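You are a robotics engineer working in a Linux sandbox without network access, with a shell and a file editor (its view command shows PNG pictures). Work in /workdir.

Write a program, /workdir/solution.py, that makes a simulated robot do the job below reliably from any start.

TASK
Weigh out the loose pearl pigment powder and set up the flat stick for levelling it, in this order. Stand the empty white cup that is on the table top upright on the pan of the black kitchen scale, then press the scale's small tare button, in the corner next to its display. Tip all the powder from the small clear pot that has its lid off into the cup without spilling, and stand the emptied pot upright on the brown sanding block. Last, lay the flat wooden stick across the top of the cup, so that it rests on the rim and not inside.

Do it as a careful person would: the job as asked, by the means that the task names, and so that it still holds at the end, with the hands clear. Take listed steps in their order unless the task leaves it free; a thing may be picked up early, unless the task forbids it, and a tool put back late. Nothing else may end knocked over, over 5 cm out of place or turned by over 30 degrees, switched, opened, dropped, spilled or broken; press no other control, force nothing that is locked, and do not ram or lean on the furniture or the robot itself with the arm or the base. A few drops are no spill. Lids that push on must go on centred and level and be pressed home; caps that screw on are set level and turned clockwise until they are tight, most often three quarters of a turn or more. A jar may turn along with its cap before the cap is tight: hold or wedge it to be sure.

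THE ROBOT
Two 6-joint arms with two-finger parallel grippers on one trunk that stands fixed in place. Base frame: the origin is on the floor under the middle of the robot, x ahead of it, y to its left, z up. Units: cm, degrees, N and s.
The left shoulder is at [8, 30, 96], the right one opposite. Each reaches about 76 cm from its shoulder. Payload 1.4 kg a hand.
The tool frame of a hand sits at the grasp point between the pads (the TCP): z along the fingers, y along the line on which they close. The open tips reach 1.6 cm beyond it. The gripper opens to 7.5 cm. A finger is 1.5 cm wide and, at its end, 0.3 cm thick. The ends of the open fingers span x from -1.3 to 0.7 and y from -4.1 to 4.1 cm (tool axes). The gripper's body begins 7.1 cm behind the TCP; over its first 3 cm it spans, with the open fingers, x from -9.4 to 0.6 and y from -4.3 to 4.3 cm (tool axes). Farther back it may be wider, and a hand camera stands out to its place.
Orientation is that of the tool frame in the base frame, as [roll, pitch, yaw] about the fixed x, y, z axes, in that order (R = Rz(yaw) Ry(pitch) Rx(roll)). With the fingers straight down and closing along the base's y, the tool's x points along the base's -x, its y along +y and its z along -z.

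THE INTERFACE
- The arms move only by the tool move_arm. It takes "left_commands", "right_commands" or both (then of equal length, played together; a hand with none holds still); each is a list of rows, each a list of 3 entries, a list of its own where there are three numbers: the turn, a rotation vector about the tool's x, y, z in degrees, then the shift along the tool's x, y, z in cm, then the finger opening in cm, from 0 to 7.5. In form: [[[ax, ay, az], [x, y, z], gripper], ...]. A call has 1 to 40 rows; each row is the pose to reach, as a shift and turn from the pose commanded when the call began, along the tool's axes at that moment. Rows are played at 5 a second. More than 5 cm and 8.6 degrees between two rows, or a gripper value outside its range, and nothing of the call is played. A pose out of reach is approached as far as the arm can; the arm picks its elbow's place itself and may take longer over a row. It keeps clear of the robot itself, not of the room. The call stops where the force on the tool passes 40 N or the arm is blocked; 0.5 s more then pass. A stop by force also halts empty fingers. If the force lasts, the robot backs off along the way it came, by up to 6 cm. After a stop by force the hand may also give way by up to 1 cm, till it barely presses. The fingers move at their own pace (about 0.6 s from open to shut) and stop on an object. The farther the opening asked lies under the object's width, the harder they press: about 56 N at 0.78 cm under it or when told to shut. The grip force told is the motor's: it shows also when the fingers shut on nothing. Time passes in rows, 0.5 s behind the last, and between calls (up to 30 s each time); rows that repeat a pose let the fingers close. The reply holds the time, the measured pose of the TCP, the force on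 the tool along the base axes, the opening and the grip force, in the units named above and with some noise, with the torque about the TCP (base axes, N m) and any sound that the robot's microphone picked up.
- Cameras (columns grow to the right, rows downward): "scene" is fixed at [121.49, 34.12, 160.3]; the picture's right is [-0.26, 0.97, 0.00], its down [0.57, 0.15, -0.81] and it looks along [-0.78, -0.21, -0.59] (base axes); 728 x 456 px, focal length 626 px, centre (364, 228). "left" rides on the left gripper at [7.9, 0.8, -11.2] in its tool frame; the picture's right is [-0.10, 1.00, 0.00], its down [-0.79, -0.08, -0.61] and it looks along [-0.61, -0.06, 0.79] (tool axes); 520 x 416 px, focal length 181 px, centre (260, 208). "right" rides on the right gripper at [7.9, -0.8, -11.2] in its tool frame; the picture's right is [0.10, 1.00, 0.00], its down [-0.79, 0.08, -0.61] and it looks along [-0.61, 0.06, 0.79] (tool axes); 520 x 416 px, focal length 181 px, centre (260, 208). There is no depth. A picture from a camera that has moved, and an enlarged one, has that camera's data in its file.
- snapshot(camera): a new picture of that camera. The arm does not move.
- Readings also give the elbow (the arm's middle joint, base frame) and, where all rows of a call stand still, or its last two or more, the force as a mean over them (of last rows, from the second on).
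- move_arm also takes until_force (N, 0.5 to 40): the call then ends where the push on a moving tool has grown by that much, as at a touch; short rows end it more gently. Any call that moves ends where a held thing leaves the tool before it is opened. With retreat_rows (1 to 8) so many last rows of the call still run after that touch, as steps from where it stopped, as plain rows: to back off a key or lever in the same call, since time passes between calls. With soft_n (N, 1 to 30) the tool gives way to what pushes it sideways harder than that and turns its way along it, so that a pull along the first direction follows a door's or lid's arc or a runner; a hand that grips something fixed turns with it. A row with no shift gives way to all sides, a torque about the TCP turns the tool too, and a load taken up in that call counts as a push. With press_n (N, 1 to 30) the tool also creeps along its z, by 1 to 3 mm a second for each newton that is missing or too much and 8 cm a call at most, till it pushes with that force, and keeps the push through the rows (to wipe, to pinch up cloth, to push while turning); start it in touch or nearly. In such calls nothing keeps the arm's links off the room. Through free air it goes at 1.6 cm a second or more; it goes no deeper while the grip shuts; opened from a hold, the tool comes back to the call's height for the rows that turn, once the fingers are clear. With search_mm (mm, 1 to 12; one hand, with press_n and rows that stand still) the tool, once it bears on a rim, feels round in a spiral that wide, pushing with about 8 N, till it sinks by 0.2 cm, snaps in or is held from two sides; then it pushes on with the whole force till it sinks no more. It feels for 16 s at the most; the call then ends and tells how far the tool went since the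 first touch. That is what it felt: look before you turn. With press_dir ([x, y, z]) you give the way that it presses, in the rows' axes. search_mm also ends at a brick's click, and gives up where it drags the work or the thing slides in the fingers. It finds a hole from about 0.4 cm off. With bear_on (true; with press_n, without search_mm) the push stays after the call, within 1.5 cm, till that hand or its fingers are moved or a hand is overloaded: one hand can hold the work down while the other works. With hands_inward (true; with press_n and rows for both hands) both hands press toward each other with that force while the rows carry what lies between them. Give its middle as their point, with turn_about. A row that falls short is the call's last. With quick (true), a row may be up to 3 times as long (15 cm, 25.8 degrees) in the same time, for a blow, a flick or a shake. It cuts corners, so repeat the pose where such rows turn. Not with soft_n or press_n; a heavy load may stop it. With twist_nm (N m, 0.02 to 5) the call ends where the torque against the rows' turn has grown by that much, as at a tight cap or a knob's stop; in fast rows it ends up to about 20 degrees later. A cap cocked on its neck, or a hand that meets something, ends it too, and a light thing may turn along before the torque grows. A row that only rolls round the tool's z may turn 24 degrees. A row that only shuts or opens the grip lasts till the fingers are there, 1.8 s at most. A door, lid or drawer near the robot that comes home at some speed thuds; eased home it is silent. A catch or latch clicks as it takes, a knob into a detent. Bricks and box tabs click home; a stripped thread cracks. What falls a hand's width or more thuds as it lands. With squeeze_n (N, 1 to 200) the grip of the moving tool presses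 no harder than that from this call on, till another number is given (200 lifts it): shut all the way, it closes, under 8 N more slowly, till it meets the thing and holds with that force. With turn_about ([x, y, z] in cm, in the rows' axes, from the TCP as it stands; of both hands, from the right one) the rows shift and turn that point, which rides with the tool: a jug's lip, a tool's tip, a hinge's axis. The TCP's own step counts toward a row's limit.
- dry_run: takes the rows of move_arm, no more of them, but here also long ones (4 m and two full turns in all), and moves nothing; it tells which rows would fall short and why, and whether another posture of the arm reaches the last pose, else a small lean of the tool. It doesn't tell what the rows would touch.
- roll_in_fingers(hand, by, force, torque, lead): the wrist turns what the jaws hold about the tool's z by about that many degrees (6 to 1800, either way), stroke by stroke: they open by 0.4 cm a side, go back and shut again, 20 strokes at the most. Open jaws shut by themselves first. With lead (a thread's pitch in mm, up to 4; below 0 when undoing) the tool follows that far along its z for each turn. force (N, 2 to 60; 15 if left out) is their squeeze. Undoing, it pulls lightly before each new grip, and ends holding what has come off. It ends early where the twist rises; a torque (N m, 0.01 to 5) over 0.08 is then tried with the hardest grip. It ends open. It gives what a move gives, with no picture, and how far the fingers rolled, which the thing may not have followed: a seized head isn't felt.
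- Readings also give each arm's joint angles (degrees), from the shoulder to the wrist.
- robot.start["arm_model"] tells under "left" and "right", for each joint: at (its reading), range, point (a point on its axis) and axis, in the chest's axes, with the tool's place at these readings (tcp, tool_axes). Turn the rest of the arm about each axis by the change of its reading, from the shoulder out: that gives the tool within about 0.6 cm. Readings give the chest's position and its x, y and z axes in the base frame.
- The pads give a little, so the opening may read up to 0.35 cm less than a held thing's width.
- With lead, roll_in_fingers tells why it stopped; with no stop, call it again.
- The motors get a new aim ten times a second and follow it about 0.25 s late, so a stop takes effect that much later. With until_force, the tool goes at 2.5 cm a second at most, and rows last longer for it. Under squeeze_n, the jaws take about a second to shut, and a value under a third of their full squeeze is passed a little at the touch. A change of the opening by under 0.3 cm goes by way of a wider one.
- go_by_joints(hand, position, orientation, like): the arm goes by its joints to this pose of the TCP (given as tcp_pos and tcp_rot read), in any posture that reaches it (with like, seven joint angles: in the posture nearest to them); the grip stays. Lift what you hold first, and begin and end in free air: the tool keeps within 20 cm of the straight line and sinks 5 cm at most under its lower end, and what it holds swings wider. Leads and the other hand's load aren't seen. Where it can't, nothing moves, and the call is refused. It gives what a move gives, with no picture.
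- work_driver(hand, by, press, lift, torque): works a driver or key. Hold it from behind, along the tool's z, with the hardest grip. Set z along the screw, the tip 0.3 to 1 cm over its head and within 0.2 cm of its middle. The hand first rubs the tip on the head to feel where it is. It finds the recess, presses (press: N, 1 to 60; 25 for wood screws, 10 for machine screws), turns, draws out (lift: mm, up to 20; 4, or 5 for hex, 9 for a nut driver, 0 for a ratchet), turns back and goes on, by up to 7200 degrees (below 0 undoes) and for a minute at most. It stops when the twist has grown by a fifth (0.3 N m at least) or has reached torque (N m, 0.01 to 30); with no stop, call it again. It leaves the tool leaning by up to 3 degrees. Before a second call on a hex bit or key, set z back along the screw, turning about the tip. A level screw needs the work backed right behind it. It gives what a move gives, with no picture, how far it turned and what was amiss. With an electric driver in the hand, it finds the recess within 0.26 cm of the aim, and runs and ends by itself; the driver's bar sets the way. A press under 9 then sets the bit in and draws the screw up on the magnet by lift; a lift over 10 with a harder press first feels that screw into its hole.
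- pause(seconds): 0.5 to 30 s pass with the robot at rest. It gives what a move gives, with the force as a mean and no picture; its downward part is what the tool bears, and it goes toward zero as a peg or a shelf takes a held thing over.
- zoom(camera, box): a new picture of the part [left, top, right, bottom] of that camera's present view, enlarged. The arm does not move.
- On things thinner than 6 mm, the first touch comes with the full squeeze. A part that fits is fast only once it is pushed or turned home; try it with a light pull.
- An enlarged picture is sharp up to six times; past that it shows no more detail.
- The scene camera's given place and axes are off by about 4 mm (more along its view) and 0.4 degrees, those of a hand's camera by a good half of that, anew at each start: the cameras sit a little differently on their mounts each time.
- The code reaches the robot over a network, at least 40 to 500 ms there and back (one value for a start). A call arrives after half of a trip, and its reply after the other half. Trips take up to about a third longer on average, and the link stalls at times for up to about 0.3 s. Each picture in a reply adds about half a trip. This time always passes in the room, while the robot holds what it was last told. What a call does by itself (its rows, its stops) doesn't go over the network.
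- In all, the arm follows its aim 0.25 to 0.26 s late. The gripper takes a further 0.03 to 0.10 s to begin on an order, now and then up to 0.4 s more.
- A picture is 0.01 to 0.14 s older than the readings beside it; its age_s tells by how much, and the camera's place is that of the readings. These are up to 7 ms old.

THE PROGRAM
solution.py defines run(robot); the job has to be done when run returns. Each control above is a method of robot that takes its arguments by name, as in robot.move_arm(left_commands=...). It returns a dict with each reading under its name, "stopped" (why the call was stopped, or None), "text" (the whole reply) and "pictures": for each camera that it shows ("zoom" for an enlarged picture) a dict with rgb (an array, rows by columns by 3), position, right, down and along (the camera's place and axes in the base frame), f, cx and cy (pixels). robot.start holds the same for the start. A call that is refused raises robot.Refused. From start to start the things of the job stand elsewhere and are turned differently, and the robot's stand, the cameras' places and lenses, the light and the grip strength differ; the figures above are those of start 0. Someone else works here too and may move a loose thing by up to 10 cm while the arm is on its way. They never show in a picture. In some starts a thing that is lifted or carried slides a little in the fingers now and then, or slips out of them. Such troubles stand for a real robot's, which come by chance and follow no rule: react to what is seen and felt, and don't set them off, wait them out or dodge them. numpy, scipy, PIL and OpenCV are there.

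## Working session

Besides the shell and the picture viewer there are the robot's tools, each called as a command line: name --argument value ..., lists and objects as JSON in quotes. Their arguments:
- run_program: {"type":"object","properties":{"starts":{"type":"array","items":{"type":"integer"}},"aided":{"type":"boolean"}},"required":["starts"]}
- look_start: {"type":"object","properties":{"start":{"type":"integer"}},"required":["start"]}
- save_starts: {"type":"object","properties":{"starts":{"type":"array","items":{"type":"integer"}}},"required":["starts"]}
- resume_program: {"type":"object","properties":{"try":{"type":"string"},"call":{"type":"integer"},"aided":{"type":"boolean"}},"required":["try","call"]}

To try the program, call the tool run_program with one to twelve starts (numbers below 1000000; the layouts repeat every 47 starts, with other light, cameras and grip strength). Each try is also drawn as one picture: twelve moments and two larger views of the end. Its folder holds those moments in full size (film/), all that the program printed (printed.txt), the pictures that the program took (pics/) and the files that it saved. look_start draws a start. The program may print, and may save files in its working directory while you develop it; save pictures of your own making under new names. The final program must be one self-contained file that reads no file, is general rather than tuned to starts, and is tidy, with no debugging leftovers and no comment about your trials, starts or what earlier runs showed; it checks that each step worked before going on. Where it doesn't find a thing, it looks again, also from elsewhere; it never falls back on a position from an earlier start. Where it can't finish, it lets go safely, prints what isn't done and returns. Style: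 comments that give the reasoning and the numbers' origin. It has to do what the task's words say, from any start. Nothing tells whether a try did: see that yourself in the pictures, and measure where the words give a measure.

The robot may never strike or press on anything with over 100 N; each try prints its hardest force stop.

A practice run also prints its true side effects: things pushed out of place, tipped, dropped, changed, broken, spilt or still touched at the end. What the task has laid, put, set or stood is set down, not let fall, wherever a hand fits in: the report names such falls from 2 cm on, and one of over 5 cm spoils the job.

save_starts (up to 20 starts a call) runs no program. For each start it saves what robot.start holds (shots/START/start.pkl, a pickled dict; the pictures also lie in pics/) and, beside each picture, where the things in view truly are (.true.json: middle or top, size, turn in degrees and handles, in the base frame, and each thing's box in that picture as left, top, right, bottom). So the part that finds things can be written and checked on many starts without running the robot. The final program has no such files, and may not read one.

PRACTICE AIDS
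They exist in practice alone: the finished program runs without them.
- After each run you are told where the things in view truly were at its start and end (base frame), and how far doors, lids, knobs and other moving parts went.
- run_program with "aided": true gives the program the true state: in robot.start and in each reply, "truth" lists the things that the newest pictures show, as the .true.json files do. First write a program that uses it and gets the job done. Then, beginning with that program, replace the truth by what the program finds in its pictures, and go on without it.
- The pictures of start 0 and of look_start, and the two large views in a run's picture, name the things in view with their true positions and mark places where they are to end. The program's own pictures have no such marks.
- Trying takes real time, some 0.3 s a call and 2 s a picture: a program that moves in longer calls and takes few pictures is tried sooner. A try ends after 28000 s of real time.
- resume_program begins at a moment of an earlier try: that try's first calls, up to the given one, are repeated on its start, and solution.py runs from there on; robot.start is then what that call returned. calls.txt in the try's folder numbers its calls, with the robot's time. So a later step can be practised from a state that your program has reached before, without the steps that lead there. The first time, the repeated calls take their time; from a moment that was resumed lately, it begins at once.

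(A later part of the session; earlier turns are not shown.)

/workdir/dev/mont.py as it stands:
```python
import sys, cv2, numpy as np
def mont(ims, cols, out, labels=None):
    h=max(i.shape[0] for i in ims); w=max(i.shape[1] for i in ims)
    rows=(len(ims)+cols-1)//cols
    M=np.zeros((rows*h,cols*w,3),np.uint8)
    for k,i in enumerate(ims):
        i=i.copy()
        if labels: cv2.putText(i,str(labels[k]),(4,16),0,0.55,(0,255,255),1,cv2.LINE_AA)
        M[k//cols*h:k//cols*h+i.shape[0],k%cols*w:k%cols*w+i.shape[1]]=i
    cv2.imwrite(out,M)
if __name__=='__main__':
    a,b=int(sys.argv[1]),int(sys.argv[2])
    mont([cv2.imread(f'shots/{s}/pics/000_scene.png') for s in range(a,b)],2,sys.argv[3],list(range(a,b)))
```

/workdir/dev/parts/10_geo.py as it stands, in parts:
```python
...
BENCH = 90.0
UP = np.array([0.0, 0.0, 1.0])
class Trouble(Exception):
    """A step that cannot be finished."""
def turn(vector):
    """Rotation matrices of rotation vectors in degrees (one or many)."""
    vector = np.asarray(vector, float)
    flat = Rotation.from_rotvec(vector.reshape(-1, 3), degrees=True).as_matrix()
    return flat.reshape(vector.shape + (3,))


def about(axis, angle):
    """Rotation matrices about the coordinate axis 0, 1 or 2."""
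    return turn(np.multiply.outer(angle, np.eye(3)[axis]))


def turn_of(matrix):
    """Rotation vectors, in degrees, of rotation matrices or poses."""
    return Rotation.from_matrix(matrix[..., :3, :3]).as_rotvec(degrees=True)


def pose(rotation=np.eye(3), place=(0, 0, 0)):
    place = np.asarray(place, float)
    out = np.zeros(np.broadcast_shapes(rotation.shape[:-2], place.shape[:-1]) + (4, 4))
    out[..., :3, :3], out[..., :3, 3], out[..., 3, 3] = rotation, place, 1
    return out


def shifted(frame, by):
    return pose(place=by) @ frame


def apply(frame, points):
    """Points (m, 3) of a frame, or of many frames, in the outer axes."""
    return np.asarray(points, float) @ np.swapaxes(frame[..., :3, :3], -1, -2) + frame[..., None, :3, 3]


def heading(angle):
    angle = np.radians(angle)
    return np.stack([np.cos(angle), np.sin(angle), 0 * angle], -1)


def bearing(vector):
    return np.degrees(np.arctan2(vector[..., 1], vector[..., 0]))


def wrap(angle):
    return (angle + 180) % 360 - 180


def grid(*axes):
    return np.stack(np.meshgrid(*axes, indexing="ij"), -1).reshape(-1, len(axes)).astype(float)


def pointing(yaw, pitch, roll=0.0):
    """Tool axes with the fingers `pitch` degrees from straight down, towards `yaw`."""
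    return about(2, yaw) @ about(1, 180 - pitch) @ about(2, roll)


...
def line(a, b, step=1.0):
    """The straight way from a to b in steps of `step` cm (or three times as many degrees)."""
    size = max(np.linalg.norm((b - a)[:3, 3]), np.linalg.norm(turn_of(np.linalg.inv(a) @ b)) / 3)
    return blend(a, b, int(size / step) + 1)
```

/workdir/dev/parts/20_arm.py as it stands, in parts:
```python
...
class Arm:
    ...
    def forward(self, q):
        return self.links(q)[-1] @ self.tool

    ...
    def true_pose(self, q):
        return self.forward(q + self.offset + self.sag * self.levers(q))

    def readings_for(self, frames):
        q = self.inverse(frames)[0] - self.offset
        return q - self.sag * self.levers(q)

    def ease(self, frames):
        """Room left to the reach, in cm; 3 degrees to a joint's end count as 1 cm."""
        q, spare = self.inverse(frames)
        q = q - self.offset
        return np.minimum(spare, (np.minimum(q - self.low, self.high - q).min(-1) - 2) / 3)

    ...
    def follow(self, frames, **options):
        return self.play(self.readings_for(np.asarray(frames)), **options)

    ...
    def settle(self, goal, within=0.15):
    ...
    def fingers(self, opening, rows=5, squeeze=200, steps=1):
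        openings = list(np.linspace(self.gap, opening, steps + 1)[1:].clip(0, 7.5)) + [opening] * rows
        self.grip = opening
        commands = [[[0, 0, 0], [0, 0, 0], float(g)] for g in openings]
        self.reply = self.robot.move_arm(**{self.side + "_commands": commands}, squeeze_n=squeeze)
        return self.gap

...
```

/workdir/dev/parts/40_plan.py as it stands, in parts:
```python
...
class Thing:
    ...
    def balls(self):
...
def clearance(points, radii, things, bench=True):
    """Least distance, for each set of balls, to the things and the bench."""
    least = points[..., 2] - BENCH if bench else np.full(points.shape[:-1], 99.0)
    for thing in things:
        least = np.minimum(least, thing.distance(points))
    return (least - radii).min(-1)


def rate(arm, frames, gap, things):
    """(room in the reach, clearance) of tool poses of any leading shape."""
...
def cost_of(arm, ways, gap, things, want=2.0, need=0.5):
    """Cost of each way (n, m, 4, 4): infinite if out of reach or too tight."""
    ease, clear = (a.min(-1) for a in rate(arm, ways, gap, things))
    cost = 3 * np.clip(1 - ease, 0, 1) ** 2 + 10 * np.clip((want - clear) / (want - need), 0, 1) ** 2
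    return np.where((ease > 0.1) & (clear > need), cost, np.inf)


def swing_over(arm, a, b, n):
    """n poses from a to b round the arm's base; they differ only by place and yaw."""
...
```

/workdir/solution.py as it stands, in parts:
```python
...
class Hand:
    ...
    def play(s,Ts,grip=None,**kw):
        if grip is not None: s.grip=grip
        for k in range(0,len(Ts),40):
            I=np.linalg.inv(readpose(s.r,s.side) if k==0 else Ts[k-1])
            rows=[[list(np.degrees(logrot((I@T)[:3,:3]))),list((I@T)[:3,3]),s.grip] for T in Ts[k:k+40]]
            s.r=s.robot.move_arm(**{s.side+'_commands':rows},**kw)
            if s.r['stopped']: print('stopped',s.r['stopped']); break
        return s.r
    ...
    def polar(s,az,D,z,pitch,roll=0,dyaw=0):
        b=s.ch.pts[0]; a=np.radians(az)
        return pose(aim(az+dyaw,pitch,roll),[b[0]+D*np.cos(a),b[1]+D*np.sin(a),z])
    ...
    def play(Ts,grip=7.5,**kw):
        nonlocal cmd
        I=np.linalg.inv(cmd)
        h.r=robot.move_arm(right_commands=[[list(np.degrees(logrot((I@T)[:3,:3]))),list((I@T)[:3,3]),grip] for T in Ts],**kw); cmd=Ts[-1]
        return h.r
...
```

```bash
cd /workdir; cat > dev/parts/30_cal.py <<'E'

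class View:
    """A picture with the best known pose of its camera (x right, y down, z along)."""

    def __init__(self, picture, correct=lambda given: given):
        self.rgb = picture["rgb"]
        self.shape = self.rgb.shape[:2]
        axes = np.transpose([picture[k] for k in ("right", "down", "along")])
        self.given = pose(Rotation.from_matrix(axes).as_matrix(), picture["position"])
        self.frame = correct(self.given)
        self.lens = np.array([[picture["f"], 0, picture["cx"] - 0.5], [0, picture["f"], picture["cy"] - 0.5], [0, 0, 1]])
        self.hidden = np.zeros(self.shape, bool)

    @property
    def eye(self):
        return self.frame[:3, 3]

    def project(self, points, frame=None):
        frame = self.frame if frame is None else frame
        p = (points - frame[:3, 3]) @ frame[:3, :3] @ self.lens.T
        depth = np.maximum(p[..., 2], 0.5)
        return np.where(p[..., 2:] > 0.5, p[..., :2] / depth[..., None], -1e4), depth

    def rays(self, pixels):
        pixels = np.asarray(pixels, float)
        return np.concatenate([pixels, np.ones_like(pixels[..., :1])], -1) @ (self.frame[:3, :3] @ np.linalg.inv(self.lens)).T

    def on_level(self, pixels, z):
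        rays = self.rays(pixels)
        return self.eye + rays * ((z - self.eye[2]) / rays[..., 2:])

    def homography(self, corner, cell):
        """From the pixels of a plan (rows along x, columns along y) to the picture."""
        plan = np.column_stack([(0, cell, 0), (cell, 0, 0), corner - self.eye])
        return self.lens @ self.frame[:3, :3].T @ plan

    def plan(self, image, corner, cell, shape, border=cv2.BORDER_CONSTANT):
        return cv2.warpPerspective(image, self.homography(corner, cell), shape[::-1],
                                   flags=cv2.INTER_LINEAR | cv2.WARP_INVERSE_MAP, borderMode=border)


def speckles(rgb, size):
    blue = cv2.GaussianBlur(rgb[..., 2], (0, 0), 0.6)
    return np.clip(1 - blue / (cv2.medianBlur(blue, size) + 1.0), -0.05, 0.3).astype(np.float32)


def bare_bench(rgb, valid, size, margin):
    smooth = cv2.medianBlur(rgb, size).astype(np.float32)
    value = smooth.max(2)
    pale = valid & (value > 0.55 * np.percentile(value[valid], 85)) & (value - smooth.min(2) < 0.22 * value)
    return cv2.erode(pale.astype(np.uint8), np.ones((margin, margin))) > 0


class BenchMap:
    CORNER, CELL, SHAPE = np.array([25.0, -85.0, BENCH]), 0.15, (600, 1130)

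    def __init__(self, tiles):
        self.source = tiles[0].frame
        colour, self.spots = np.zeros(self.SHAPE + (3,), np.uint8), np.zeros(self.SHAPE, np.float32)
        valid = np.zeros(self.SHAPE, bool)
        for tile in tiles:
            flat = tile.plan(tile.rgb, self.CORNER, self.CELL, self.SHAPE, cv2.BORDER_REPLICATE)
            seen = tile.plan(np.float32(~tile.hidden), self.CORNER, self.CELL, self.SHAPE) > 0.4
            colour[seen], self.spots[seen] = flat[seen], speckles(flat, 25)[seen]
            valid |= seen
        self.valid = bare_bench(colour, valid, 21, 13)
        self.spots *= self.valid

    def scores(self, view, spots, reach, half, blur):
        height, width = view.shape
        warp = view.homography(self.CORNER, self.CELL)
        fine = cv2.warpPerspective(self.spots, np.array([[2, 0, 0.5], [0, 2, 0.5], [0, 0, 1]]) @ warp, (2 * width, 2 * height))
        rays = view.rays(np.indices((width, height)).T)
        valid = cv2.warpPerspective(np.uint8(self.valid), warp, (width, height), flags=cv2.INTER_NEAREST) > 0
        valid &= (rays[..., 2] < -0.22 * np.linalg.norm(rays, axis=2)) & ~view.hidden
        expected = cv2.GaussianBlur(cv2.resize(fine, (width, height), interpolation=cv2.INTER_AREA) * valid, (0, 0), blur)
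        seen = np.pad(cv2.GaussianBlur(spots, (0, 0), blur), reach)
        seen += np.random.default_rng(0).normal(0, 0.002, seen.shape).astype(np.float32)
        valid[:half], valid[-half:], valid[:, :half], valid[:, -half:] = 0, 0, 0, 0
        corners = cv2.goodFeaturesToTrack(expected, 160, 0.01, 10, mask=np.uint8(valid), blockSize=7)
        corners = np.zeros((0, 2), int) if corners is None else corners.reshape(-1, 2).astype(int)
        maps = [cv2.matchTemplate(seen[v - half:v + half + 2 * reach + 1, u - half:u + half + 2 * reach + 1],
                                  expected[v - half:v + half + 1, u - half:u + half + 1], cv2.TM_CCOEFF_NORMED)
                for u, v in corners]
        return corners, np.array(maps)

    def match(self, view, rough):
        """Spots of the map and the pixels that show them; moves view.frame to fit."""
        height, width = view.shape
        downward = view.rays(np.indices((width, height)).T)[..., 2] < -0.1
        if downward.mean() < 0.05:
            return None
        spots, expected_eye = speckles(view.rgb, 19) * bare_bench(view.rgb, downward, 15, 9), view.eye
        if rough:
            corners, maps = self.scores(view, spots, 40, 20, 1.6)
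            if len(corners) < 10:
                return None
            votes = np.clip([cv2.dilate(m, np.ones((5, 5))) - 0.3 for m in maps], 0, 1) ** 2
            turns = grid(*[np.arange(-9.6, 10, 0.8)] * 3)
            turns = turn(turns[np.linalg.norm(turns, axis=1) < 10])
            p = view.rays(corners) @ view.frame[:3, :3] @ turns @ view.lens.T
            at = np.round(p[..., :2] / p[..., 2:] - corners + 40).astype(int)
            inside, at = ((at >= 0) & (at <= 80)).all(2), at.clip(0, 80)
            total = (votes[np.arange(len(corners)), at[..., 1], at[..., 0]] * inside).sum(1)
            view.frame = view.frame @ pose(turns[total.argmax()])
        for reach, half, blur in [(8, 14, 1.0), (3, 12, 0.7), (2, 12, 0.7)]:
            points, pixels = [], []
            for corner, m in zip(*self.scores(view, spots, reach, half, blur)):
                v, u = np.unravel_index(m.argmax(), m.shape)
                if m[v, u] > 0.55 and min(u, v) > 0 and max(u, v) < 2 * reach:
                    peak = [0.5 * (a - c) / (a - 2 * b + c - 1e-9) for a, b, c in (m[v, u - 1:u + 2], m[v - 1:v + 2, u])]
                    points.append(view.on_level(corner, BENCH))
                    pixels.append(corner + np.array([u, v]) - reach + peak)
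            if len(points) < 10:
                return None
            points, pixels = np.array(points), np.array(pixels)

            def misfit(x):
                frame = view.frame @ nudge(x)
                return np.r_[(view.project(points, frame)[0] - pixels).ravel(), (frame[:3, 3] - expected_eye) / 2]

            fit = least_squares(misfit, np.zeros(6), loss="cauchy", f_scale=1.0 if reach > 4 else 0.4)
            view.frame = view.frame @ nudge(fit.x)
        good = np.linalg.norm(fit.fun[:-3].reshape(-1, 2), axis=1) < 0.8
        return (points[good], pixels[good]) if good.sum() >= 10 and good.mean() > 0.6 else None


def nudge(x):
    return pose(turn(x[:3]), x[3:6])


class Calibration:
    SCENE = [0.4, 0.4, 0.4, 0.4, 0.4, 0.8]
    ARM = [0.6, 0.6, 0.8, 3, 3, 3] + [0.001, 0.012, 0.012, 0.03, 0.03, 0.01] + [0.25] * 3 + [0.2, 0.2, 0.3]

    def __init__(self, arms):
        self.arms, self.map, self.records = arms, None, []
        self.spread = np.array(self.SCENE + self.ARM * len(arms))
        self.x = np.zeros(len(self.spread))
        self.adopt(self.x)

    def adopt(self, x):
        x = x * self.spread
        self.scene = nudge(x[:6])
        for arm, part in zip(self.arms, x[6:].reshape(len(self.arms), -1)):
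            arm.offset, arm.sag, arm.mount = part[:6], part[6:12], nudge(part[12:])

    def count(self, arm):
        return sum(record["arm"] is arm for record in self.records)

    def add(self, arm, view):
        q, believed = arm.q, view.frame
        matched = self.map.match(view, rough=self.count(arm) < 4)
        found, view.frame = view.frame, believed
        if matched is None:
            note("no match", arm.side)
            return False
        points, pixels = matched
        base = view.project(points, found)[0]
        slope = np.array([(view.project(points, found @ nudge(d))[0] - base).ravel() / 0.01 for d in 0.01 * np.eye(6)]).T
        doubt = 0.4 ** 2 * np.linalg.inv(slope.T @ slope) + np.diag([0.12] * 3 + [0.07] * 3) ** 2
        weights = np.linalg.inv(np.linalg.cholesky(doubt)) @ np.linalg.pinv(slope)
        source = self.map.source
        self.records.append({"arm": arm, "q": q, "view": view, "seat": np.linalg.inv(arm.forward(q)) @ view.given,
                             "rays": (points - source[:3, 3]) @ source[:3, :3], "pixels": pixels, "weights": weights})
        return True

    def misfits(self, x):
        self.adopt(x)
        scene, out = self.map.source @ self.scene, []
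        for arm in self.arms:
            records = [r for r in self.records if r["arm"] is arm]
            tools = arm.true_pose(np.array([r["q"] for r in records])) if records else []
            for record, tool in zip(records, tools):
                rays = record["rays"] @ scene[:3, :3].T
                points = scene[:3, 3] + rays * ((BENCH - scene[2, 3]) / rays[:, 2:])
                pixels = record["view"].project(points, tool @ record["seat"] @ arm.mount)[0]
                out.append(record["weights"] @ (pixels - record["pixels"]).ravel())
        return np.concatenate(out + [x])

    def solve(self):
        fit = least_squares(self.misfits, self.x, loss="soft_l1", f_scale=2.0, ftol=1e-3)
        self.x = fit.x
        self.adopt(self.x)
        note("cal", [len(r["pixels"]) for r in self.records], np.linalg.norm(fit.fun[:-len(self.x)].reshape(-1, 6), axis=1))
        note("   scene", self.x[:6] * self.SCENE)
        for arm, part in zip(self.arms, (self.x * self.spread)[6:].reshape(2, -1)):
            note("   ", arm.side, part[:6], part[6:12] * 50, part[12:])

E
cat >> dev/parts/40_plan.py <<'E'

def route(arm, goal, things):
    """Joint readings that take the empty hand to a pose clear of everything."""
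    start, end = arm.q, arm.readings_for(goal)
    random = np.random.default_rng(0)
    middle = start + np.multiply.outer([1 / 3, 2 / 3], end - start)
    t = np.linspace(0, 1, 13)[1:, None]
    ends = clearance(*arm.balls(arm.true_pose(np.array([start, end])), arm.grip), things)
    best = None
    for spread in (0, 8, 16, 30):
        vias = (middle + spread * random.normal(size=(120 if spread else 1, 2, 6))).clip(arm.low + 4, arm.high - 4)
        vias[..., 2] = vias[..., 2].clip(min(22, start[2], end[2]))
        keys = np.concatenate([np.broadcast_to(start, (len(vias), 1, 6)), vias, np.broadcast_to(end, (len(vias), 1, 6))], 1)
        ways = (keys[:, :-1, None] + t * np.diff(keys, axis=1)[:, :, None]).reshape(len(vias), -1, 6)
        frames = arm.true_pose(ways.reshape(-1, 6))
        clear = clearance(*arm.balls(frames, arm.grip), things).reshape(len(vias), -1)
        places = frames[:, :3, 3].reshape(len(vias), -1, 3)
        from_start = np.linalg.norm(places - arm.now[:3, 3], axis=2)
        to_end = np.linalg.norm(places - goal[:3, 3], axis=2)
        wanted = np.minimum(3.5, np.minimum(ends[0] + 0.15 * from_start, ends[1] + 0.15 * to_end))
        lack = (wanted - clear).clip(0).max(1)
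        cost = 100 * lack + np.linalg.norm(np.diff(keys, axis=1), axis=2).sum(1) / 3
        k = cost.argmin()
        if best is None or cost[k] < best[0]:
            best = cost[k], lack[k], clear[k].min(), ways[k]
        if best[1] < 0.3:
            break
    note("route", arm.side, np.array(best[:3]), ends)
    if best[2] < min(0.8, ends.min() - 0.2):
        raise Trouble("no clear way for the %s arm" % arm.side)
    return thinned(arm, best[3])


def thinned(arm, joints):
    """Drop the joint steps that are much shorter than a row."""
    frames, keep, last = arm.forward(joints), [], arm.forward(arm.q)
    for k, frame in enumerate(frames):
        if len(line(last, frame, 1.5)) > 1 or k == len(frames) - 1:
            keep.append(k)
            last = frame
    return joints[keep]


def plan_cup(arms, cup, spot, things):
    """Pinch the rim's side and carry the cup, upright and low, to the spot."""
    plans = []
    for arm in arms:
        yaw, side, pitch = grid(np.arange(-70, 71, 10) + bearing(cup.foot - arm.base), [-1, 1], np.arange(30, 81, 2.5)).T
        holds = pose(about(0, -side * 6) @ pointing(0 * pitch, pitch),
                     np.stack([0 * side, 4.1 * side, 9.5 - np.interp(pitch, [45, 70], [1.3, 0.7])], 1))
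        away = np.multiply.outer([0, 1.5, 3, 4.5], (-0.4, 0, 1))
        picks = pose(about(2, yaw), cup.foot)[:, None] @ shifted(holds[:, None], away)
        cost = cost_of(arm, picks, 3.0, things) + pitch / 4
        for k in np.argsort(cost)[:12]:
            if np.isinf(cost[k]):
                break
            yaws = np.arange(-50, 51, 10) + bearing(spot - arm.base)
            puts = pose(about(2, yaws), spot)[:, None] @ shifted(holds[k], away)
            put_cost = cost_of(arm, puts, 3.0, things) + abs(wrap(yaws - yaw[k])) / 60
            for j in np.argsort(put_cost)[:3]:
                for height in (spot[2] + 1.3, spot[2] + 4, spot[2] + 8, spot[2] + 13) if np.isfinite(put_cost[j]) else ():
                    way = carry(arm, picks[k, 0], puts[j, 0], height - cup.foot[2], height - spot[2])
                    load = apply(way @ np.linalg.inv(holds[k]), cup.balls()[:, :3])
                    tall = [t for t in things if t.size[2] > 2]
                    if clearance(load, 0.1, tall, bench=False).min() > min(1.5, clearance(load[0], 0.1, tall, bench=False) - 0.3):
                        total = cost[k] + put_cost[j] + cost_of(arm, way[None], 1.0, things)[0] + (height - spot[2]) / 2
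                        plans.append((total, arm, picks[k], way, puts[j], holds[k]))
    return cheapest(plans, "no arm can carry the cup to the pan")


def carry(arm, a, b, rise, drop, back=0.0):
    """Up from a, over, and down to 1 cm above b."""
    top_a, top_b = shifted(a, rise * UP), shifted(b, drop * UP)
    n = int(np.linalg.norm((b - a)[:3, 3]) / 1.5 + np.linalg.norm(turn_of(np.linalg.inv(a) @ b)) / 8) + 2
    return np.concatenate([line(a, top_a), swing_over(arm, top_a, top_b, n), line(top_b, shifted(b, UP))])


def cheapest(plans, complaint):
    plans = [p for p in plans if np.isfinite(p[0])]
    if not plans:
        raise Trouble(complaint)
    best = min(plans, key=lambda p: p[0])
    note("plan", best[0], best[1].side, "of", len(plans))
    return best[1:]


def plan_press(arms, button, things):
    plans = []
    for arm in arms:
        yaw, pitch = grid(np.arange(-90, 91, 10) + bearing(button - arm.base), np.arange(0, 46, 5)).T
        axes = pointing(yaw, pitch)
        tips = pose(axes, button - axes @ np.array([0.2, 0, 1.6]))
        ways = shifted(tips[:, None], np.multiply.outer([0, 1, 2.5, 4], UP))
        cost = cost_of(arm, ways, 0.0, [t for t in things if t.kind != "scale"], want=1.7, need=1.0)
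        clear = rate(arm, ways[:, 0], 0.0, [t for t in things if t.kind != "scale"])[1]
        cost = cost + abs(pitch - 10) / 10 + abs(yaw - bearing(button - arm.base)) / 60
        plans.append((cost.min(), arm, ways[cost.argmin()]))
    return cheapest(plans, "no arm can reach the tare button")

E
cat > dev/parts/90_job.py <<'E'

PARK = np.array([75.0, -25, 95, 70, 90, 0])


class Job:
    def __init__(self, robot):
        self.robot = robot
        self.arms = [Arm(robot, side) for side in ("left", "right")]
        self.cal = Calibration(self.arms)
        self.things = {}

    def others(self, *names):
        return [t for name, t in self.things.items() if name not in names]

    def scene(self, box=None):
        if box is None:
            reply = self.robot.snapshot(camera="scene")
        else:
            reply = self.robot.zoom(camera="scene", box=[float(b) for b in box])
        self.truth(reply)
        return View(next(iter(reply["pictures"].values())), lambda given: given @ self.cal.scene)

    def close_up(self, point, radius):
        whole = View(self.robot.start["pictures"]["scene"], lambda given: given @ self.cal.scene)
        pixel, depth = whole.project(point)
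        half = radius * whole.lens[0, 0] / depth
        return self.scene(np.clip(np.r_[pixel - half, pixel + half], 0, whole.shape[::-1] * 2))

    def hand_view(self, arm):
        reply = self.robot.snapshot(camera=arm.side)
        self.truth(reply)
        seat = np.linalg.inv(arm.forward(arm.q))
        return View(reply["pictures"][arm.side], lambda given: arm.now @ seat @ given @ arm.mount)

    def truth(self, reply):
        kinds = {'mixing cup':'cup','pearl pigment pot':'pot','gloss paint tin':'tin','sanding block':'block','stir stick':'stick','kitchen scale':'scale','lid':'lid'}
        for t in reply.get("truth", []):
            k = kinds.get(t["name"])
            if k:
                name = k
                if k == "tin":
                    name = next((n for n in self.things if n.startswith("tin") and abs(self.things[n].foot[1] - t["centre"][1]) < 12), "tin%d" % len(self.things))
                new = Thing(k, t["centre"][:2] + t["foot_top_z"][:1], t["yaw"])
                if name not in self.things or np.linalg.norm(new.foot - self.things[name].foot) > 0.15:
                    note("  truth", name, t["centre"], t["foot_top_z"], t["yaw"], "tilt", t["tilt"])
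                self.things[name] = new

    def park(self, arm):
        goal = arm.true_pose(PARK * [arm.out * arm.axes[0, 2], 1, 1, 1, 1, 1])
        self.travel(arm, goal)

    def travel(self, arm, goal):
        for other in self.arms:
            if other is not arm and abs(other.q[0]) < 60:
                self.park(other)
        arm.play(route(arm, goal, self.others()))

    def wake(self):
        for arm in self.arms:
            here = arm.now
            arm.go(shifted(here, max(0.0, 101 - here[2, 3]) * UP), 2.5)
            folded = np.r_[arm.q[0], PARK[1:]]
            parked = PARK * [arm.out * arm.axes[0, 2], 1, 1, 1, 1, 1]
            arm.play(thinned(arm, np.r_[np.linspace(arm.q, folded, 30), np.linspace(folded, parked, 30)]))

    def calibrate(self):
        height, width = self.robot.start["pictures"]["scene"]["rgb"].shape[:2]
        tiles = [self.scene(np.array([i, j, i + 1, j + 1]) * [width, height, width, height] / 2) for i in (0, 1) for j in (0, 1)]
        self.cal.map = BenchMap(tiles)
        for arm in self.arms:
            middle = bearing(self.things["scale"].foot - arm.base) * 0.8
            for swing, distance, yaw, roll in [(0, 36, 0, 0), (-12, 44, -30, -70), (12, 44, 30, 70), (0, 62, 0, 85),
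                                               (-10, 62, 0, -85), (10, 38, 35, -20), (-8, 38, -35, 20)]:
                for pitch in range(10, 90, 5):
                    goal = arm.polar(middle + swing, distance, 112, pitch, yaw, roll)
                    if arm.ease(goal) > 1.2:
                        break
                self.travel(arm, goal)
                self.cal.add(arm, self.hand_view(arm))
                if self.cal.count(arm) == 4:
                    self.cal.solve()
            self.park(arm)
        self.cal.solve()

    def place_cup(self):
        self.scene()
        cup, scale = self.things["cup"], self.things["scale"]
        spot = scale.top + 1.8 * heading(scale.yaw + 90)
        arm, pick, way, put, hold = plan_cup(self.arms, cup, spot, self.others("cup"))
        note("hold", hold[:3, 2], hold[:3, 3])
        arm.fingers(3.0, 3)
        self.travel(arm, pick[-1])
        arm.settle(pick[-1], 0.3)
        self.cal.add(arm, self.hand_view(arm)) and self.cal.solve()
        arm.go(pick[1], 0.8)
        arm.go(pick[0], 0.5, 0.12)
        self.close_up(cup.top, 9)
        note("gap", arm.fingers(0, 7, 20, 4))
        self.hand_view(arm)
        arm.follow(way[:4])
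        self.hand_view(arm); self.close_up(cup.top, 9)
        arm.follow(way[4:])
        self.hand_view(arm)
        arm.go(shifted(put[0], 0.1 * UP), 0.4, 0.15)
        self.hand_view(arm)
        arm.fingers(3.0, 2, steps=4)
        arm.go(put[-1], 0.8)
        self.hand_view(arm)
        self.park(arm)
        self.close_up(scale.top, 14)

    def tare(self):
        scale = self.things["scale"]
        button = apply(scale.frame, [(5.5, -8.6, 2.1)])[0]
        arm, way = plan_press(self.arms, button, self.others())
        arm.fingers(0, 4, 10)
        self.travel(arm, way[-1])
        self.cal.add(arm, self.hand_view(arm)) and self.cal.solve()
        arm.go(way[1], 0.8, 0.1)
        self.hand_view(arm)
        arm.go(shifted(way[0], -0.7 * UP), 0.3)
        note("pressed", (arm.now - way[0])[:3, 3], arm.reply[arm.side + "_wrist_force"], arm.reply["text"][-200:])
        self.hand_view(arm)
        arm.go(way[-1], 1.0)
        self.park(arm)
        self.close_up(scale.top, 14)

    def pour_test(self):
        pot, cup = self.things["pot"], self.things["cup"]
        obs = self.others("pot"); plans = []
        for arm in self.arms:
            G = pose(pointing(0, 85), [-0.4, 0, 1.7])
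            yaw = np.arange(-60, 61, 15) + bearing(pot.foot - arm.base)
            W = pose(about(2, yaw), pot.foot)[:, None] @ shifted(G, np.array([[0, 0, 0], [-2, 0, 1], [-6, 0, 2], [0, 0, 3]]))
            c0 = cost_of(arm, W, 7.5, obs, want=1, need=.15) + abs(np.arange(-60, 61, 15)) / 60
            P = grid(np.arange(-75, 76, 15) + bearing(cup.foot - arm.base), [-90, -75, -60, -45, 45, 60, 75, 90], [-40, -20, 0, 20, 40], [2., 3, 4., 6.])
            yaw, beta, dy, h = P.T[..., None]
            tau = np.arange(0, 141, 10.)[None]
            R = about(2, yaw + dy * (tau / 140 - 1)) @ turn(tau[..., None] * heading(beta + 90))
            lip = 2.45 * heading(beta) + 4.4 * UP
            hh = np.maximum(h, 1.5 + 4.4 * np.cos(np.radians(tau)))
            O = pose(R, cup.top + hh[..., None] * UP - (R @ lip[..., None])[..., 0])
            c = cost_of(arm, O @ G, 5.6, obs, want=1.5, need=.8) + h[:, 0] + abs(dy[:, 0]) / 40
            plans.append((c.min() + c0.min(), arm, W[c0.argmin()], (O @ G)[c.argmin()], P[c.argmin()]))
        arm, pick, pour, P = cheapest(plans, "pour")
        note("pour", P)
        arm.fingers(7.5, 4)
        self.travel(arm, pick[2]); arm.settle(pick[2], 0.3)
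        self.cal.add(arm, self.hand_view(arm)) and self.cal.solve()
        arm.go(pick[1], 0.8); arm.go(pick[0], 0.5, 0.12)
        note("gap", arm.fingers(0, 7, 25))
        self.hand_view(arm)
        way = carry(arm, pick[0], shifted(pour[0], -UP), 2.5, 1.5)
        arm.follow(way)
        for k, T in enumerate(pour[1:]):
            arm.go(T, 1.0)
            if k >= 3:
                self.close_up(cup.top - 3 * UP, 13)
        arm.follow(pour[::-1]); arm.follow(way[::-1]); arm.go(pick[0], 0.4, 0.15)
        arm.fingers(7.5, 4); arm.go(pick[2]); self.hand_view(arm); self.park(arm)
        self.close_up(cup.top - 3 * UP, 13)


def run(robot):
    job = Job(robot)
    job.truth(robot.start)
    job.wake()
    job.calibrate()
    job.place_cup()
    job.tare()
    job.pour_test()
E
cat > dev/note.py <<'E'

np.set_printoptions(linewidth=220, suppress=True, precision=2)
def note(*a):
    with open("log.txt", "a") as f:
        print(*a, file=f)
E
cat > dev/build.sh <<'E'
cd /workdir; cat dev/parts/10_geo.py dev/note.py $(ls dev/parts/*.py | grep -v 10_geo) > solution.py; python3 -c "import ast;ast.parse(open('solution.py').read())"
E
sh dev/build.sh
```

```text
(no output)
```

run_program --starts '[7]' --aided true

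```text
start 7: the program ran to its end; ended at 278 s after 131 calls; force stops 0; side effects: none; picture: runs/008_start7/film.png
truly, at the start (base frame, cm): mixing cup middle [67.8, 21.2, 94.7], turned 80.0 degrees; kitchen scale pan top [52.8, 3.1, 91.8], turned -90.0 degrees; kitchen scale tare button middle [42.4, -2.4, 91.9], slid to -0.0 (shut 0.0, open 0.2); pearl pigment pot middle [53.4, -13.5, 104.0], turned -21.0 degrees; sanding block middle [50.7, -31.5, 91.5], turned 148.0 degrees; stir stick middle [48.0, 28.1, 101.9], turned -105.0 degrees; gloss paint tin middle [48.0, 28.1, 95.9], turned -90.0 degrees; lid middle [42.0, -13.9, 90.5], turned -90.0 degrees; gloss paint tin middle [55.0, -13.9, 95.9], turned -90.0 degrees; kitchen scale middle [51.0, 3.1, 90.9], turned -90.0 degrees; mixing drawer middle [56.5, -41.8, 76.5], slid to 0.0 (shut 0.0, open 38.0); glove drawer middle [56.4, 9.5, 76.5], slid to 0.0 (shut 0.0, open 38.0)
truly, at the end (base frame, cm): mixing cup middle [52.1, 3.4, 96.5], turned 67.0 degrees; kitchen scale pan top [52.8, 3.1, 91.8], turned -90.0 degrees; kitchen scale tare button middle [42.4, -2.4, 91.9], slid to -0.0 (shut 0.0, open 0.2); pearl pigment pot middle [53.2, -13.7, 104.0], turned -22.0 degrees; sanding block middle [50.7, -31.5, 91.5], turned 148.0 degrees; stir stick middle [48.0, 28.1, 101.9], turned -105.0 degrees
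truly, parts that move: kitchen scale tare button slides from 0 (shut) to 2 (open) mm: -0 at the start, -0 to 1.9 on the way, -0 at the end; mixing drawer slides from 0 (shut) to 380 (open) mm: 0 at the start, 0 to 0 on the way, 0 at the end; glove drawer slides from 0 (shut) to 380 (open) mm: 0 at the start, 0 to 0 on the way, 0 at the end
```

```bash
cd /workdir; grep -v '^    ' runs/008_start7/log.txt | cut -c1-200 | grep -v '^route' | head -90; ls runs/008_start7/pics/*.png | xargs -n1 basename | tr '\n' ' '
cat > dev/pm.py <<'E'
import sys,glob; sys.path.insert(0,'/workdir/dev')
from mont import *
run=glob.glob(f'/workdir/runs/{sys.argv[1]}*')[0]; fs=sorted(glob.glob(run+'/pics/*.png'))
sel=sys.argv[2]; cols=int(sys.argv[3]); w=int(sys.argv[4]) if len(sys.argv)>4 else 1500//cols
if ':' in sel:
    a,b=sel.split(':'); fs=fs[int(a) if a else None:int(b) if b else None]
else: fs=[f for n in sel.split(',') for f in fs if int(f.split('/')[-1].split('_')[0])==int(n)]
ims=[]
for f in fs:
    i=cv2.imread(f)
    if i.shape[1]==728 and 'scene' not in f: i=i[:,79:649]
    ims.append(cv2.resize(i,(w,int(i.shape[0]*w/i.shape[1])),interpolation=cv2.INTER_AREA))
mont(ims,cols,'/workdir/dev/m0.png',[f.split('/')[-1][:-4] for f in fs])
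E
python3 dev/pm.py 008 -27: 5 320
```

```text
  truth cup [67.8, 21.2, 94.7] [90.0, 99.5] 80.0 tilt 0
  truth pot [53.4, -13.5, 104.0] [101.8, 106.2] -21.0 tilt 0
  truth block [50.7, -31.5, 91.5] [90.0, 93.0] 148.0 tilt 0
  truth stick [48.0, 28.1, 101.9] [101.8, 102.0] -105.0 tilt 0
  truth tin4 [48.0, 28.1, 95.9] [90.0, 101.8] -90.0 tilt 0
  truth lid [42.0, -13.9, 90.5] [90.0, 91.1] -90.0 tilt 0
  truth tin6 [55.0, -13.9, 95.9] [90.0, 101.8] -90.0 tilt 0
  truth scale [51.0, 3.1, 90.9] [90.0, 91.8] -90.0 tilt 0
  truth lid [96.0, -18.5, 94.2] [93.6, 94.7] -90.0 tilt 0
cal [28, 28, 36, 21] [0.77 1.39 0.92 1.11]
   scene [ 0.3  -0.23 -0.13 -0.14 -0.19  0.18]
  truth lid [42.0, -13.9, 90.5] [90.0, 91.1] -90.0 tilt 0
  truth lid [96.0, -18.5, 94.2] [93.6, 94.7] -90.0 tilt 0
no match left
cal [28, 28, 36, 21] [0.77 1.39 0.92 1.11]
   scene [ 0.3  -0.23 -0.13 -0.14 -0.19  0.18]
  truth lid [42.0, -13.9, 90.5] [90.0, 91.1] -90.0 tilt 0
no match right
  truth lid [96.0, -18.5, 94.2] [93.6, 94.7] -90.0 tilt 0
  truth lid [42.0, -13.9, 90.5] [90.0, 91.1] -90.0 tilt 0
  truth lid [96.0, -18.5, 94.2] [93.6, 94.7] -90.0 tilt 0
cal [28, 28, 36, 21, 40, 16, 11, 14, 21, 15] [1.52 1.41 0.89 1.65 2.39 2.25 2.33 1.18 2.32 1.21]
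   scene [ 0.16 -0.49 -0.43  0.37 -0.24  0.01]
  truth lid [42.0, -13.9, 90.5] [90.0, 91.1] -90.0 tilt 0
cal [28, 28, 36, 21, 40, 16, 11, 14, 21, 15, 12, 32] [1.62 1.46 1.07 1.67 2.46 2.22 2.04 1.07 2.31 1.73 2.4  2.53]
   scene [ 0.1  -0.5  -0.5   0.44 -0.34 -0.04]
plan 13.348016067126812 left of 39
hold [ 0.77 -0.07 -0.64] [0.   4.1  8.32]
  settle 0 [0.13 0.01 0.42]
  settle 1 [-0.   -0.05 -0.5 ]
  settle 2 [-0.04  0.01 -0.19]
cal [28, 28, 36, 21, 40, 16, 11, 14, 21, 15, 12, 32, 40] [1.86 1.48 0.87 1.64 2.49 1.79 1.72 2.03 1.09 2.34 1.72 2.37 2.52]
   scene [ 0.09 -0.51 -0.52  0.44 -0.34  0.14]
  settle 0 [0.06 0.05 0.74]
  settle 1 [ 0.1  -0.06 -0.27]
  settle 2 [-0.02  0.01  0.09]
gap 0.5
  truth cup [68.7, 20.6, 94.8] [89.9, 99.7] 82.0 tilt 2
  truth cup [67.9, 21.1, 97.3] [92.2, 102.4] 83.0 tilt 3
  truth cup [53.1, 3.3, 96.7] [91.6, 101.7] 71.0 tilt 4
  settle 0 [0.11 0.03 0.63]
  settle 1 [ 0.03 -0.08  0.53]
  settle 2 [0.08 0.02 0.45]
  settle 3 [ 0.24 -0.23  0.38]
  truth cup [53.7, 2.9, 96.6] [91.7, 101.6] 71.0 tilt 3
  truth cup [52.1, 3.4, 96.5] [91.8, 101.3] 67.0 tilt 0
plan 1.0 left of 2
cal [28, 28, 36, 21, 40, 16, 11, 14, 21, 15, 12, 32, 40, 19] [1.81 1.03 0.58 1.66 2.74 1.99 1.91 2.93 2.05 1.06 2.32 1.72 2.42 2.49]
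   scene [ 0.08 -0.54 -0.53  0.52 -0.41  0.02]
  settle 0 [-0.13  0.15 -0.35]
  settle 1 [-0.15  0.   -0.27]
  settle 2 [ 0.09 -0.21  0.39]
  settle 3 [0.19 0.05 0.48]
pressed [-0.04 -0.11 -0.09] [4.1, -4.4, 2.7] -20.84, 119.87]
left joints allow a turn about the tool's z of: [120.0, -110.0]
chest position: [-0.01, -0.0, 96.01]
chest axes: [[1.0, 0.0, 0.0001], [0.0, 1.0, 0.0], [-0.0001, 0.0, 1.0]]
heard: click
plan 3.6543137345216268 left of 2
pour [ 0.02 45.    0.    3.  ]
  settle 0 [-0.35 -0.08  0.03]
  settle 1 [ 0.09  0.05 -0.04]
no match left
  settle 0 [-0.06 -0.11 -0.05]
  settle 1 [ 0.08  0.1  -0.  ]
  settle 2 [-0.03 -0.06 -0.02]
gap 5.3
  truth pot [53.2, -13.7, 104.0] [101.8, 106.2] -22.0 tilt 0
  truth lid [96.0, -18.5, 94.2] [93.6, 94.7] -90.0 tilt 0
  truth pot [49.7, 0.7, 106.2] [102.2, 110.2] 15.0 tilt 39
  truth lid [42.0, -13.9, 90.5] [90.0, 91.1] -90.0 tilt 0
  truth pot [50.1, 1.1, 106.2] [102.0, 110.4] -6.0 tilt 69
  truth pot [50.3, 1.2, 106.5] [102.5, 110.5] -22.0 tilt 80
  truth pot [50.6, 1.7, 107.3] [103.6, 111.0] -44.0 tilt 89
  truth pot [51.1, 1.9, 107.3] [103.4, 111.3] -67.0 tilt 100
  truth pot [51.4, 2.2, 107.6] [103.5, 111.8] -84.0 tilt 110
  truth pot [51.8, 2.6, 107.9] [103.7, 112.2] -94.0 tilt 120
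  truth pot [52.4, 3.1, 107.8] [103.6, 112.0] -101.0 tilt 130
  truth pot [52.7, 3.5, 107.5] [103.5, 111.5] -107.0 tilt 140
  settle 0 [-0.11 -0.14 -0.06]
  settle 1 [ 0.03  0.04 -0.02]
  truth pot [53.2, -13.7, 104.0] [101.8, 106.2] -22.0 tilt 0
000_left.png 000_right.png 000_scene.png 007_zoom.png 008_zoom.png 009_zoom.png 010_zoom.png 013_left.png 015_left.png 018_left.png 020_left.png 023_left.png 025_left.png 028_left.png 033_right.png 035_right.png 038_right.png 040_right.png 043_right.png 046_right.png 048_right.png 052_scene.png 059_left.png 065_zoom.png 067_left.png 070_left.png 071_zoom.png 073_left.png 080_left.png 084_left.png 087_zoom.png 092_left.png 098_left.png 101_left.png 106_zoom.png 112_left.png 119_left.png 126_zoom.png 128_zoom.png 130_zoom.png 132_zoom.png 134_zoom.png 136_zoom.png 138_zoom.png 141_zoom.png 143_zoom.png 145_zoom.png 147_zoom.png 155_left.png 159_zoom.png 
```

View /workdir/dev/m0.png

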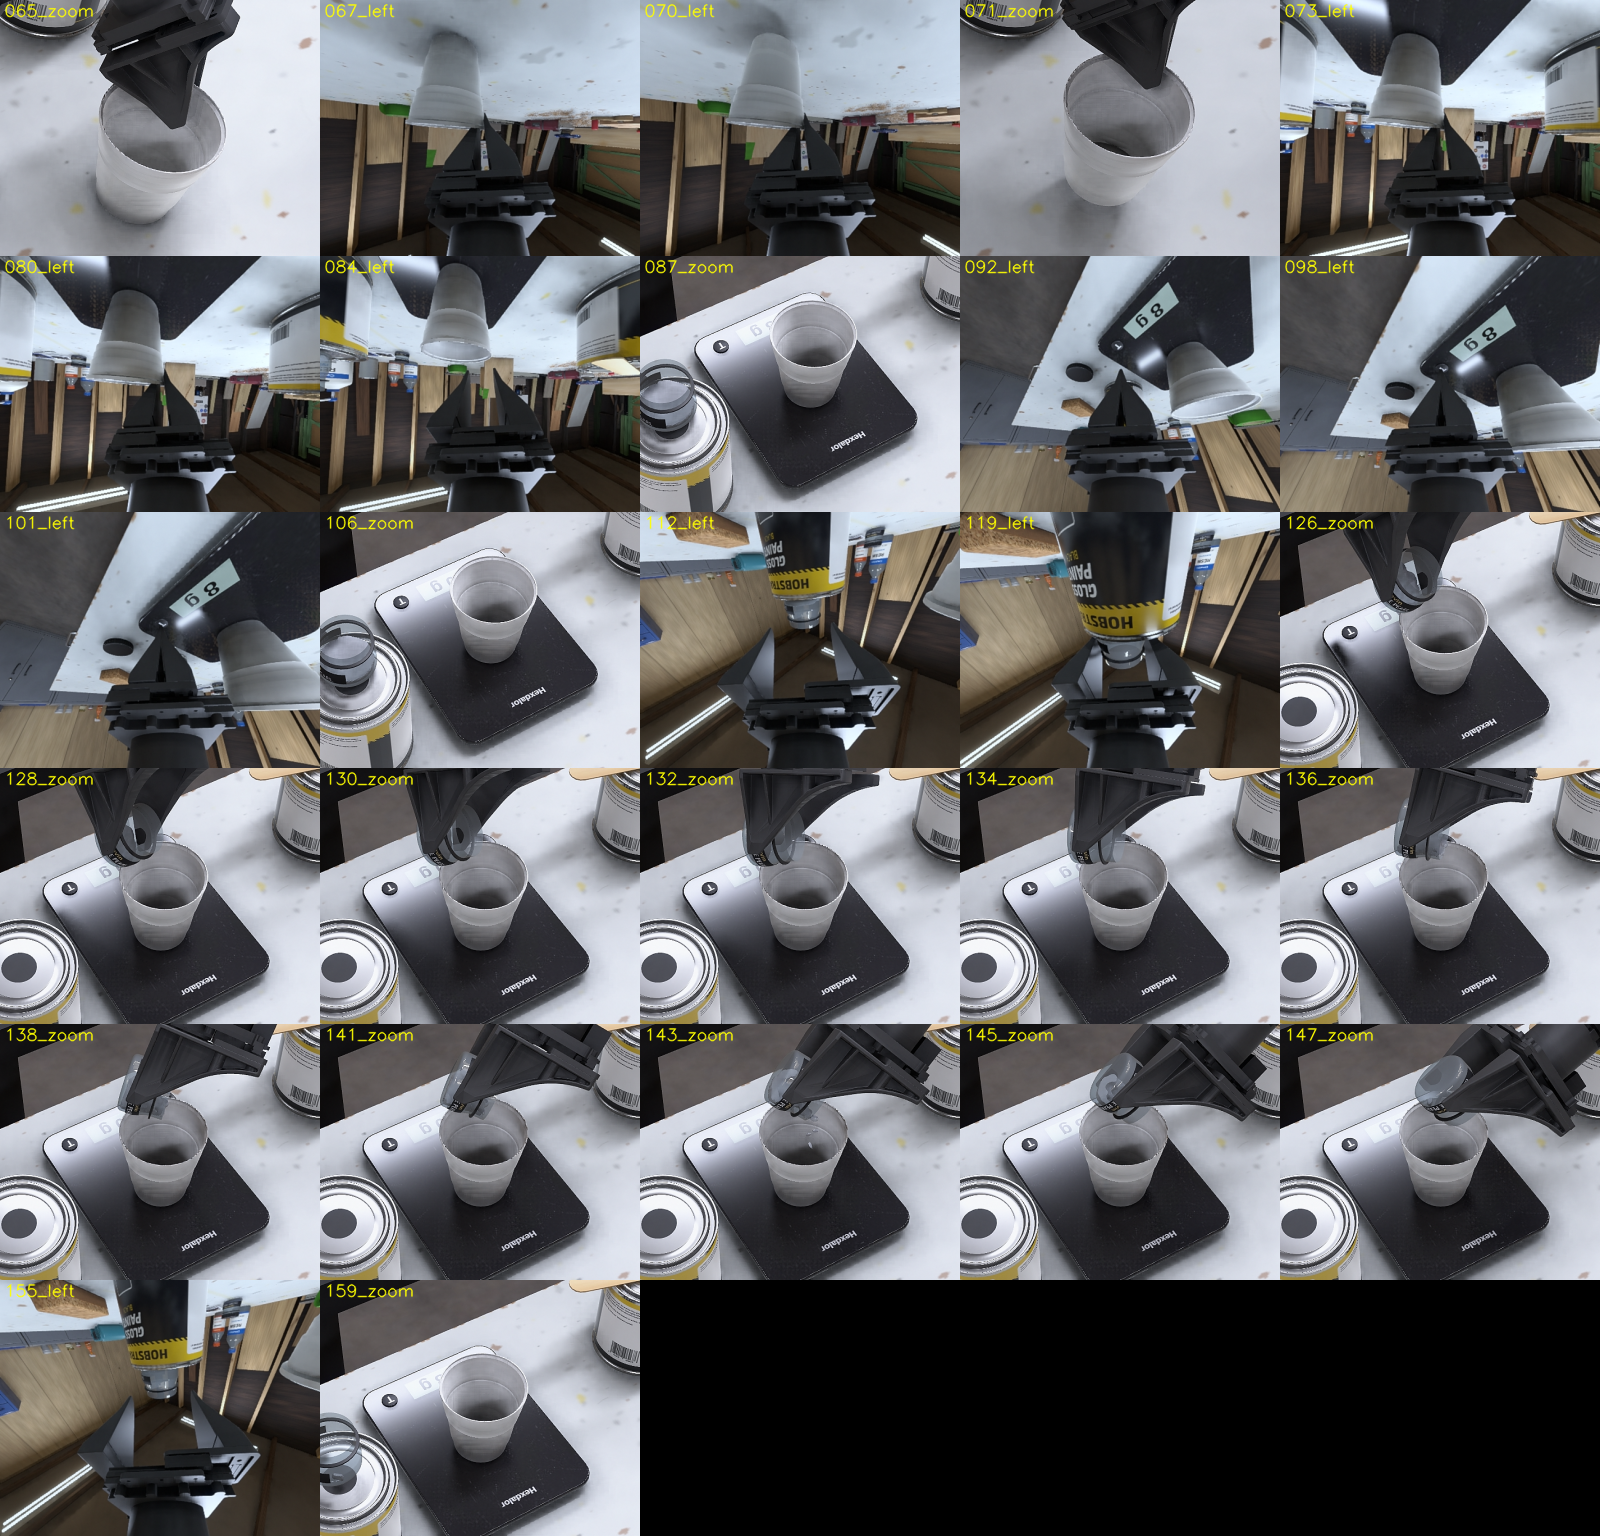

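```bash
cd /workdir; python3 - <<'E'
import sys; sys.path.insert(0,'dev')
from mont import *
R='runs/008_start7/pics/'
ims=[cv2.resize(cv2.imread(R+f'{n}_zoom.png')[40:240,270:470],None,fx=1.6,fy=1.6) for n in [136,138,141,143,145,147]]
ims+=[cv2.resize(cv2.imread(R+f'{n}_zoom.png')[200:400,30:230],None,fx=1.6,fy=1.6) for n in [106,159]]
ims+=[cv2.resize(cv2.imread(R+f'{n}_left.png')[130:270,180:320],(320,320)) for n in [112,155]]
mont(ims,5,'dev/m0.png',[90,100,110,120,130,140,'before','after','before','after'])
E
sed -n '84,104p' runs/008_start7/calls.txt | tr '\n' ';'; tail -12 runs/008_start7/log.txt | head -1; grep -A3 '^cal' runs/008_start7/log.txt | tail -4; grep route runs/008_start7/log.txt | tr '\n' ';'
```

```text
84 191.9 s zoom;85 194.9 s move_arm;86 203.8 s move_arm;87 205.8 s move_arm;88 206.7 s move_arm;89 206.9 s snapshot;90 209.1 s move_arm;91 210.8 s move_arm;92 211.8 s move_arm;93 212.7 s move_arm;94 216.2 s move_arm;95 216.4 s snapshot;96 221.5 s move_arm;97 223.1 s move_arm;98 224.6 s move_arm;99 226.3 s move_arm;100 227.8 s move_arm;101 228.0 s zoom;102 229.6 s move_arm;103 229.8 s zoom;104 231.5 s move_arm;  truth pot [50.1, 1.1, 106.2] [102.0, 110.4] -6.0 tilt 69
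cal [28, 28, 36, 21, 40, 16, 11, 14, 21, 15, 12, 32, 40, 19] [1.81 1.03 0.58 1.66 2.74 1.99 1.91 2.93 2.05 1.06 2.32 1.72 2.42 2.49]
   scene [ 0.08 -0.54 -0.53  0.52 -0.41  0.02]
    left [-0.23  0.38 -0.5   2.37  0.53 -4.28] [ 0.    0.49 -0.35  0.42  4.51  0.  ] [ 0.15 -0.31 -0.12 -0.14 -0.05  0.56]
    right [ 0.39 -0.59  0.3  -0.41 -1.25 -1.63] [-0.    0.25  0.21  0.28  2.01 -0.  ] [-0.05 -0.06 -0.06 -0.02  0.12 -0.14]
route left [36.68  0.    9.12] [21.34  9.12];route left [15.44  0.    8.85] [ 9.35 12.25];route left [28.84  0.    5.78] [12.41  6.25];route left [22.06  0.    5.58] [ 5.62 10.03];route left [56.47  0.    6.02] [10.57  6.24];route left [22.31  0.    6.39] [6.27 8.44];route left [38.68  0.    8.35] [ 8.57 13.12];route left [42.02  0.    9.87] [13.35 20.31];route right [38.13  0.   11.34] [21.19 11.34];route right [15.71  0.    4.65] [11.58  4.65];route right [28.84  0.    3.51] [4.71 9.02];route right [22.38  0.    3.84] [8.79 3.85];route right [56.45  0.    3.01] [3.44 3.01];route right [24.27  0.02  3.48] [ 3.53 13.78];route right [38.8   0.    8.18] [13.67  8.18];route right [42.    0.    8.68] [ 8.66 21.21];route left [46.12  0.    2.08] [20.51  2.08];route left [47.62  0.    2.33] [ 1.75 20.72];route left [58.66  0.    4.23] [20.89  4.23];route left [58.59  0.02  3.48] [ 3.97 20.85];route left [62.46  0.    3.41] [20.98  3.41];route left [66.94  0.    3.78] [ 3.17 20.66];
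```

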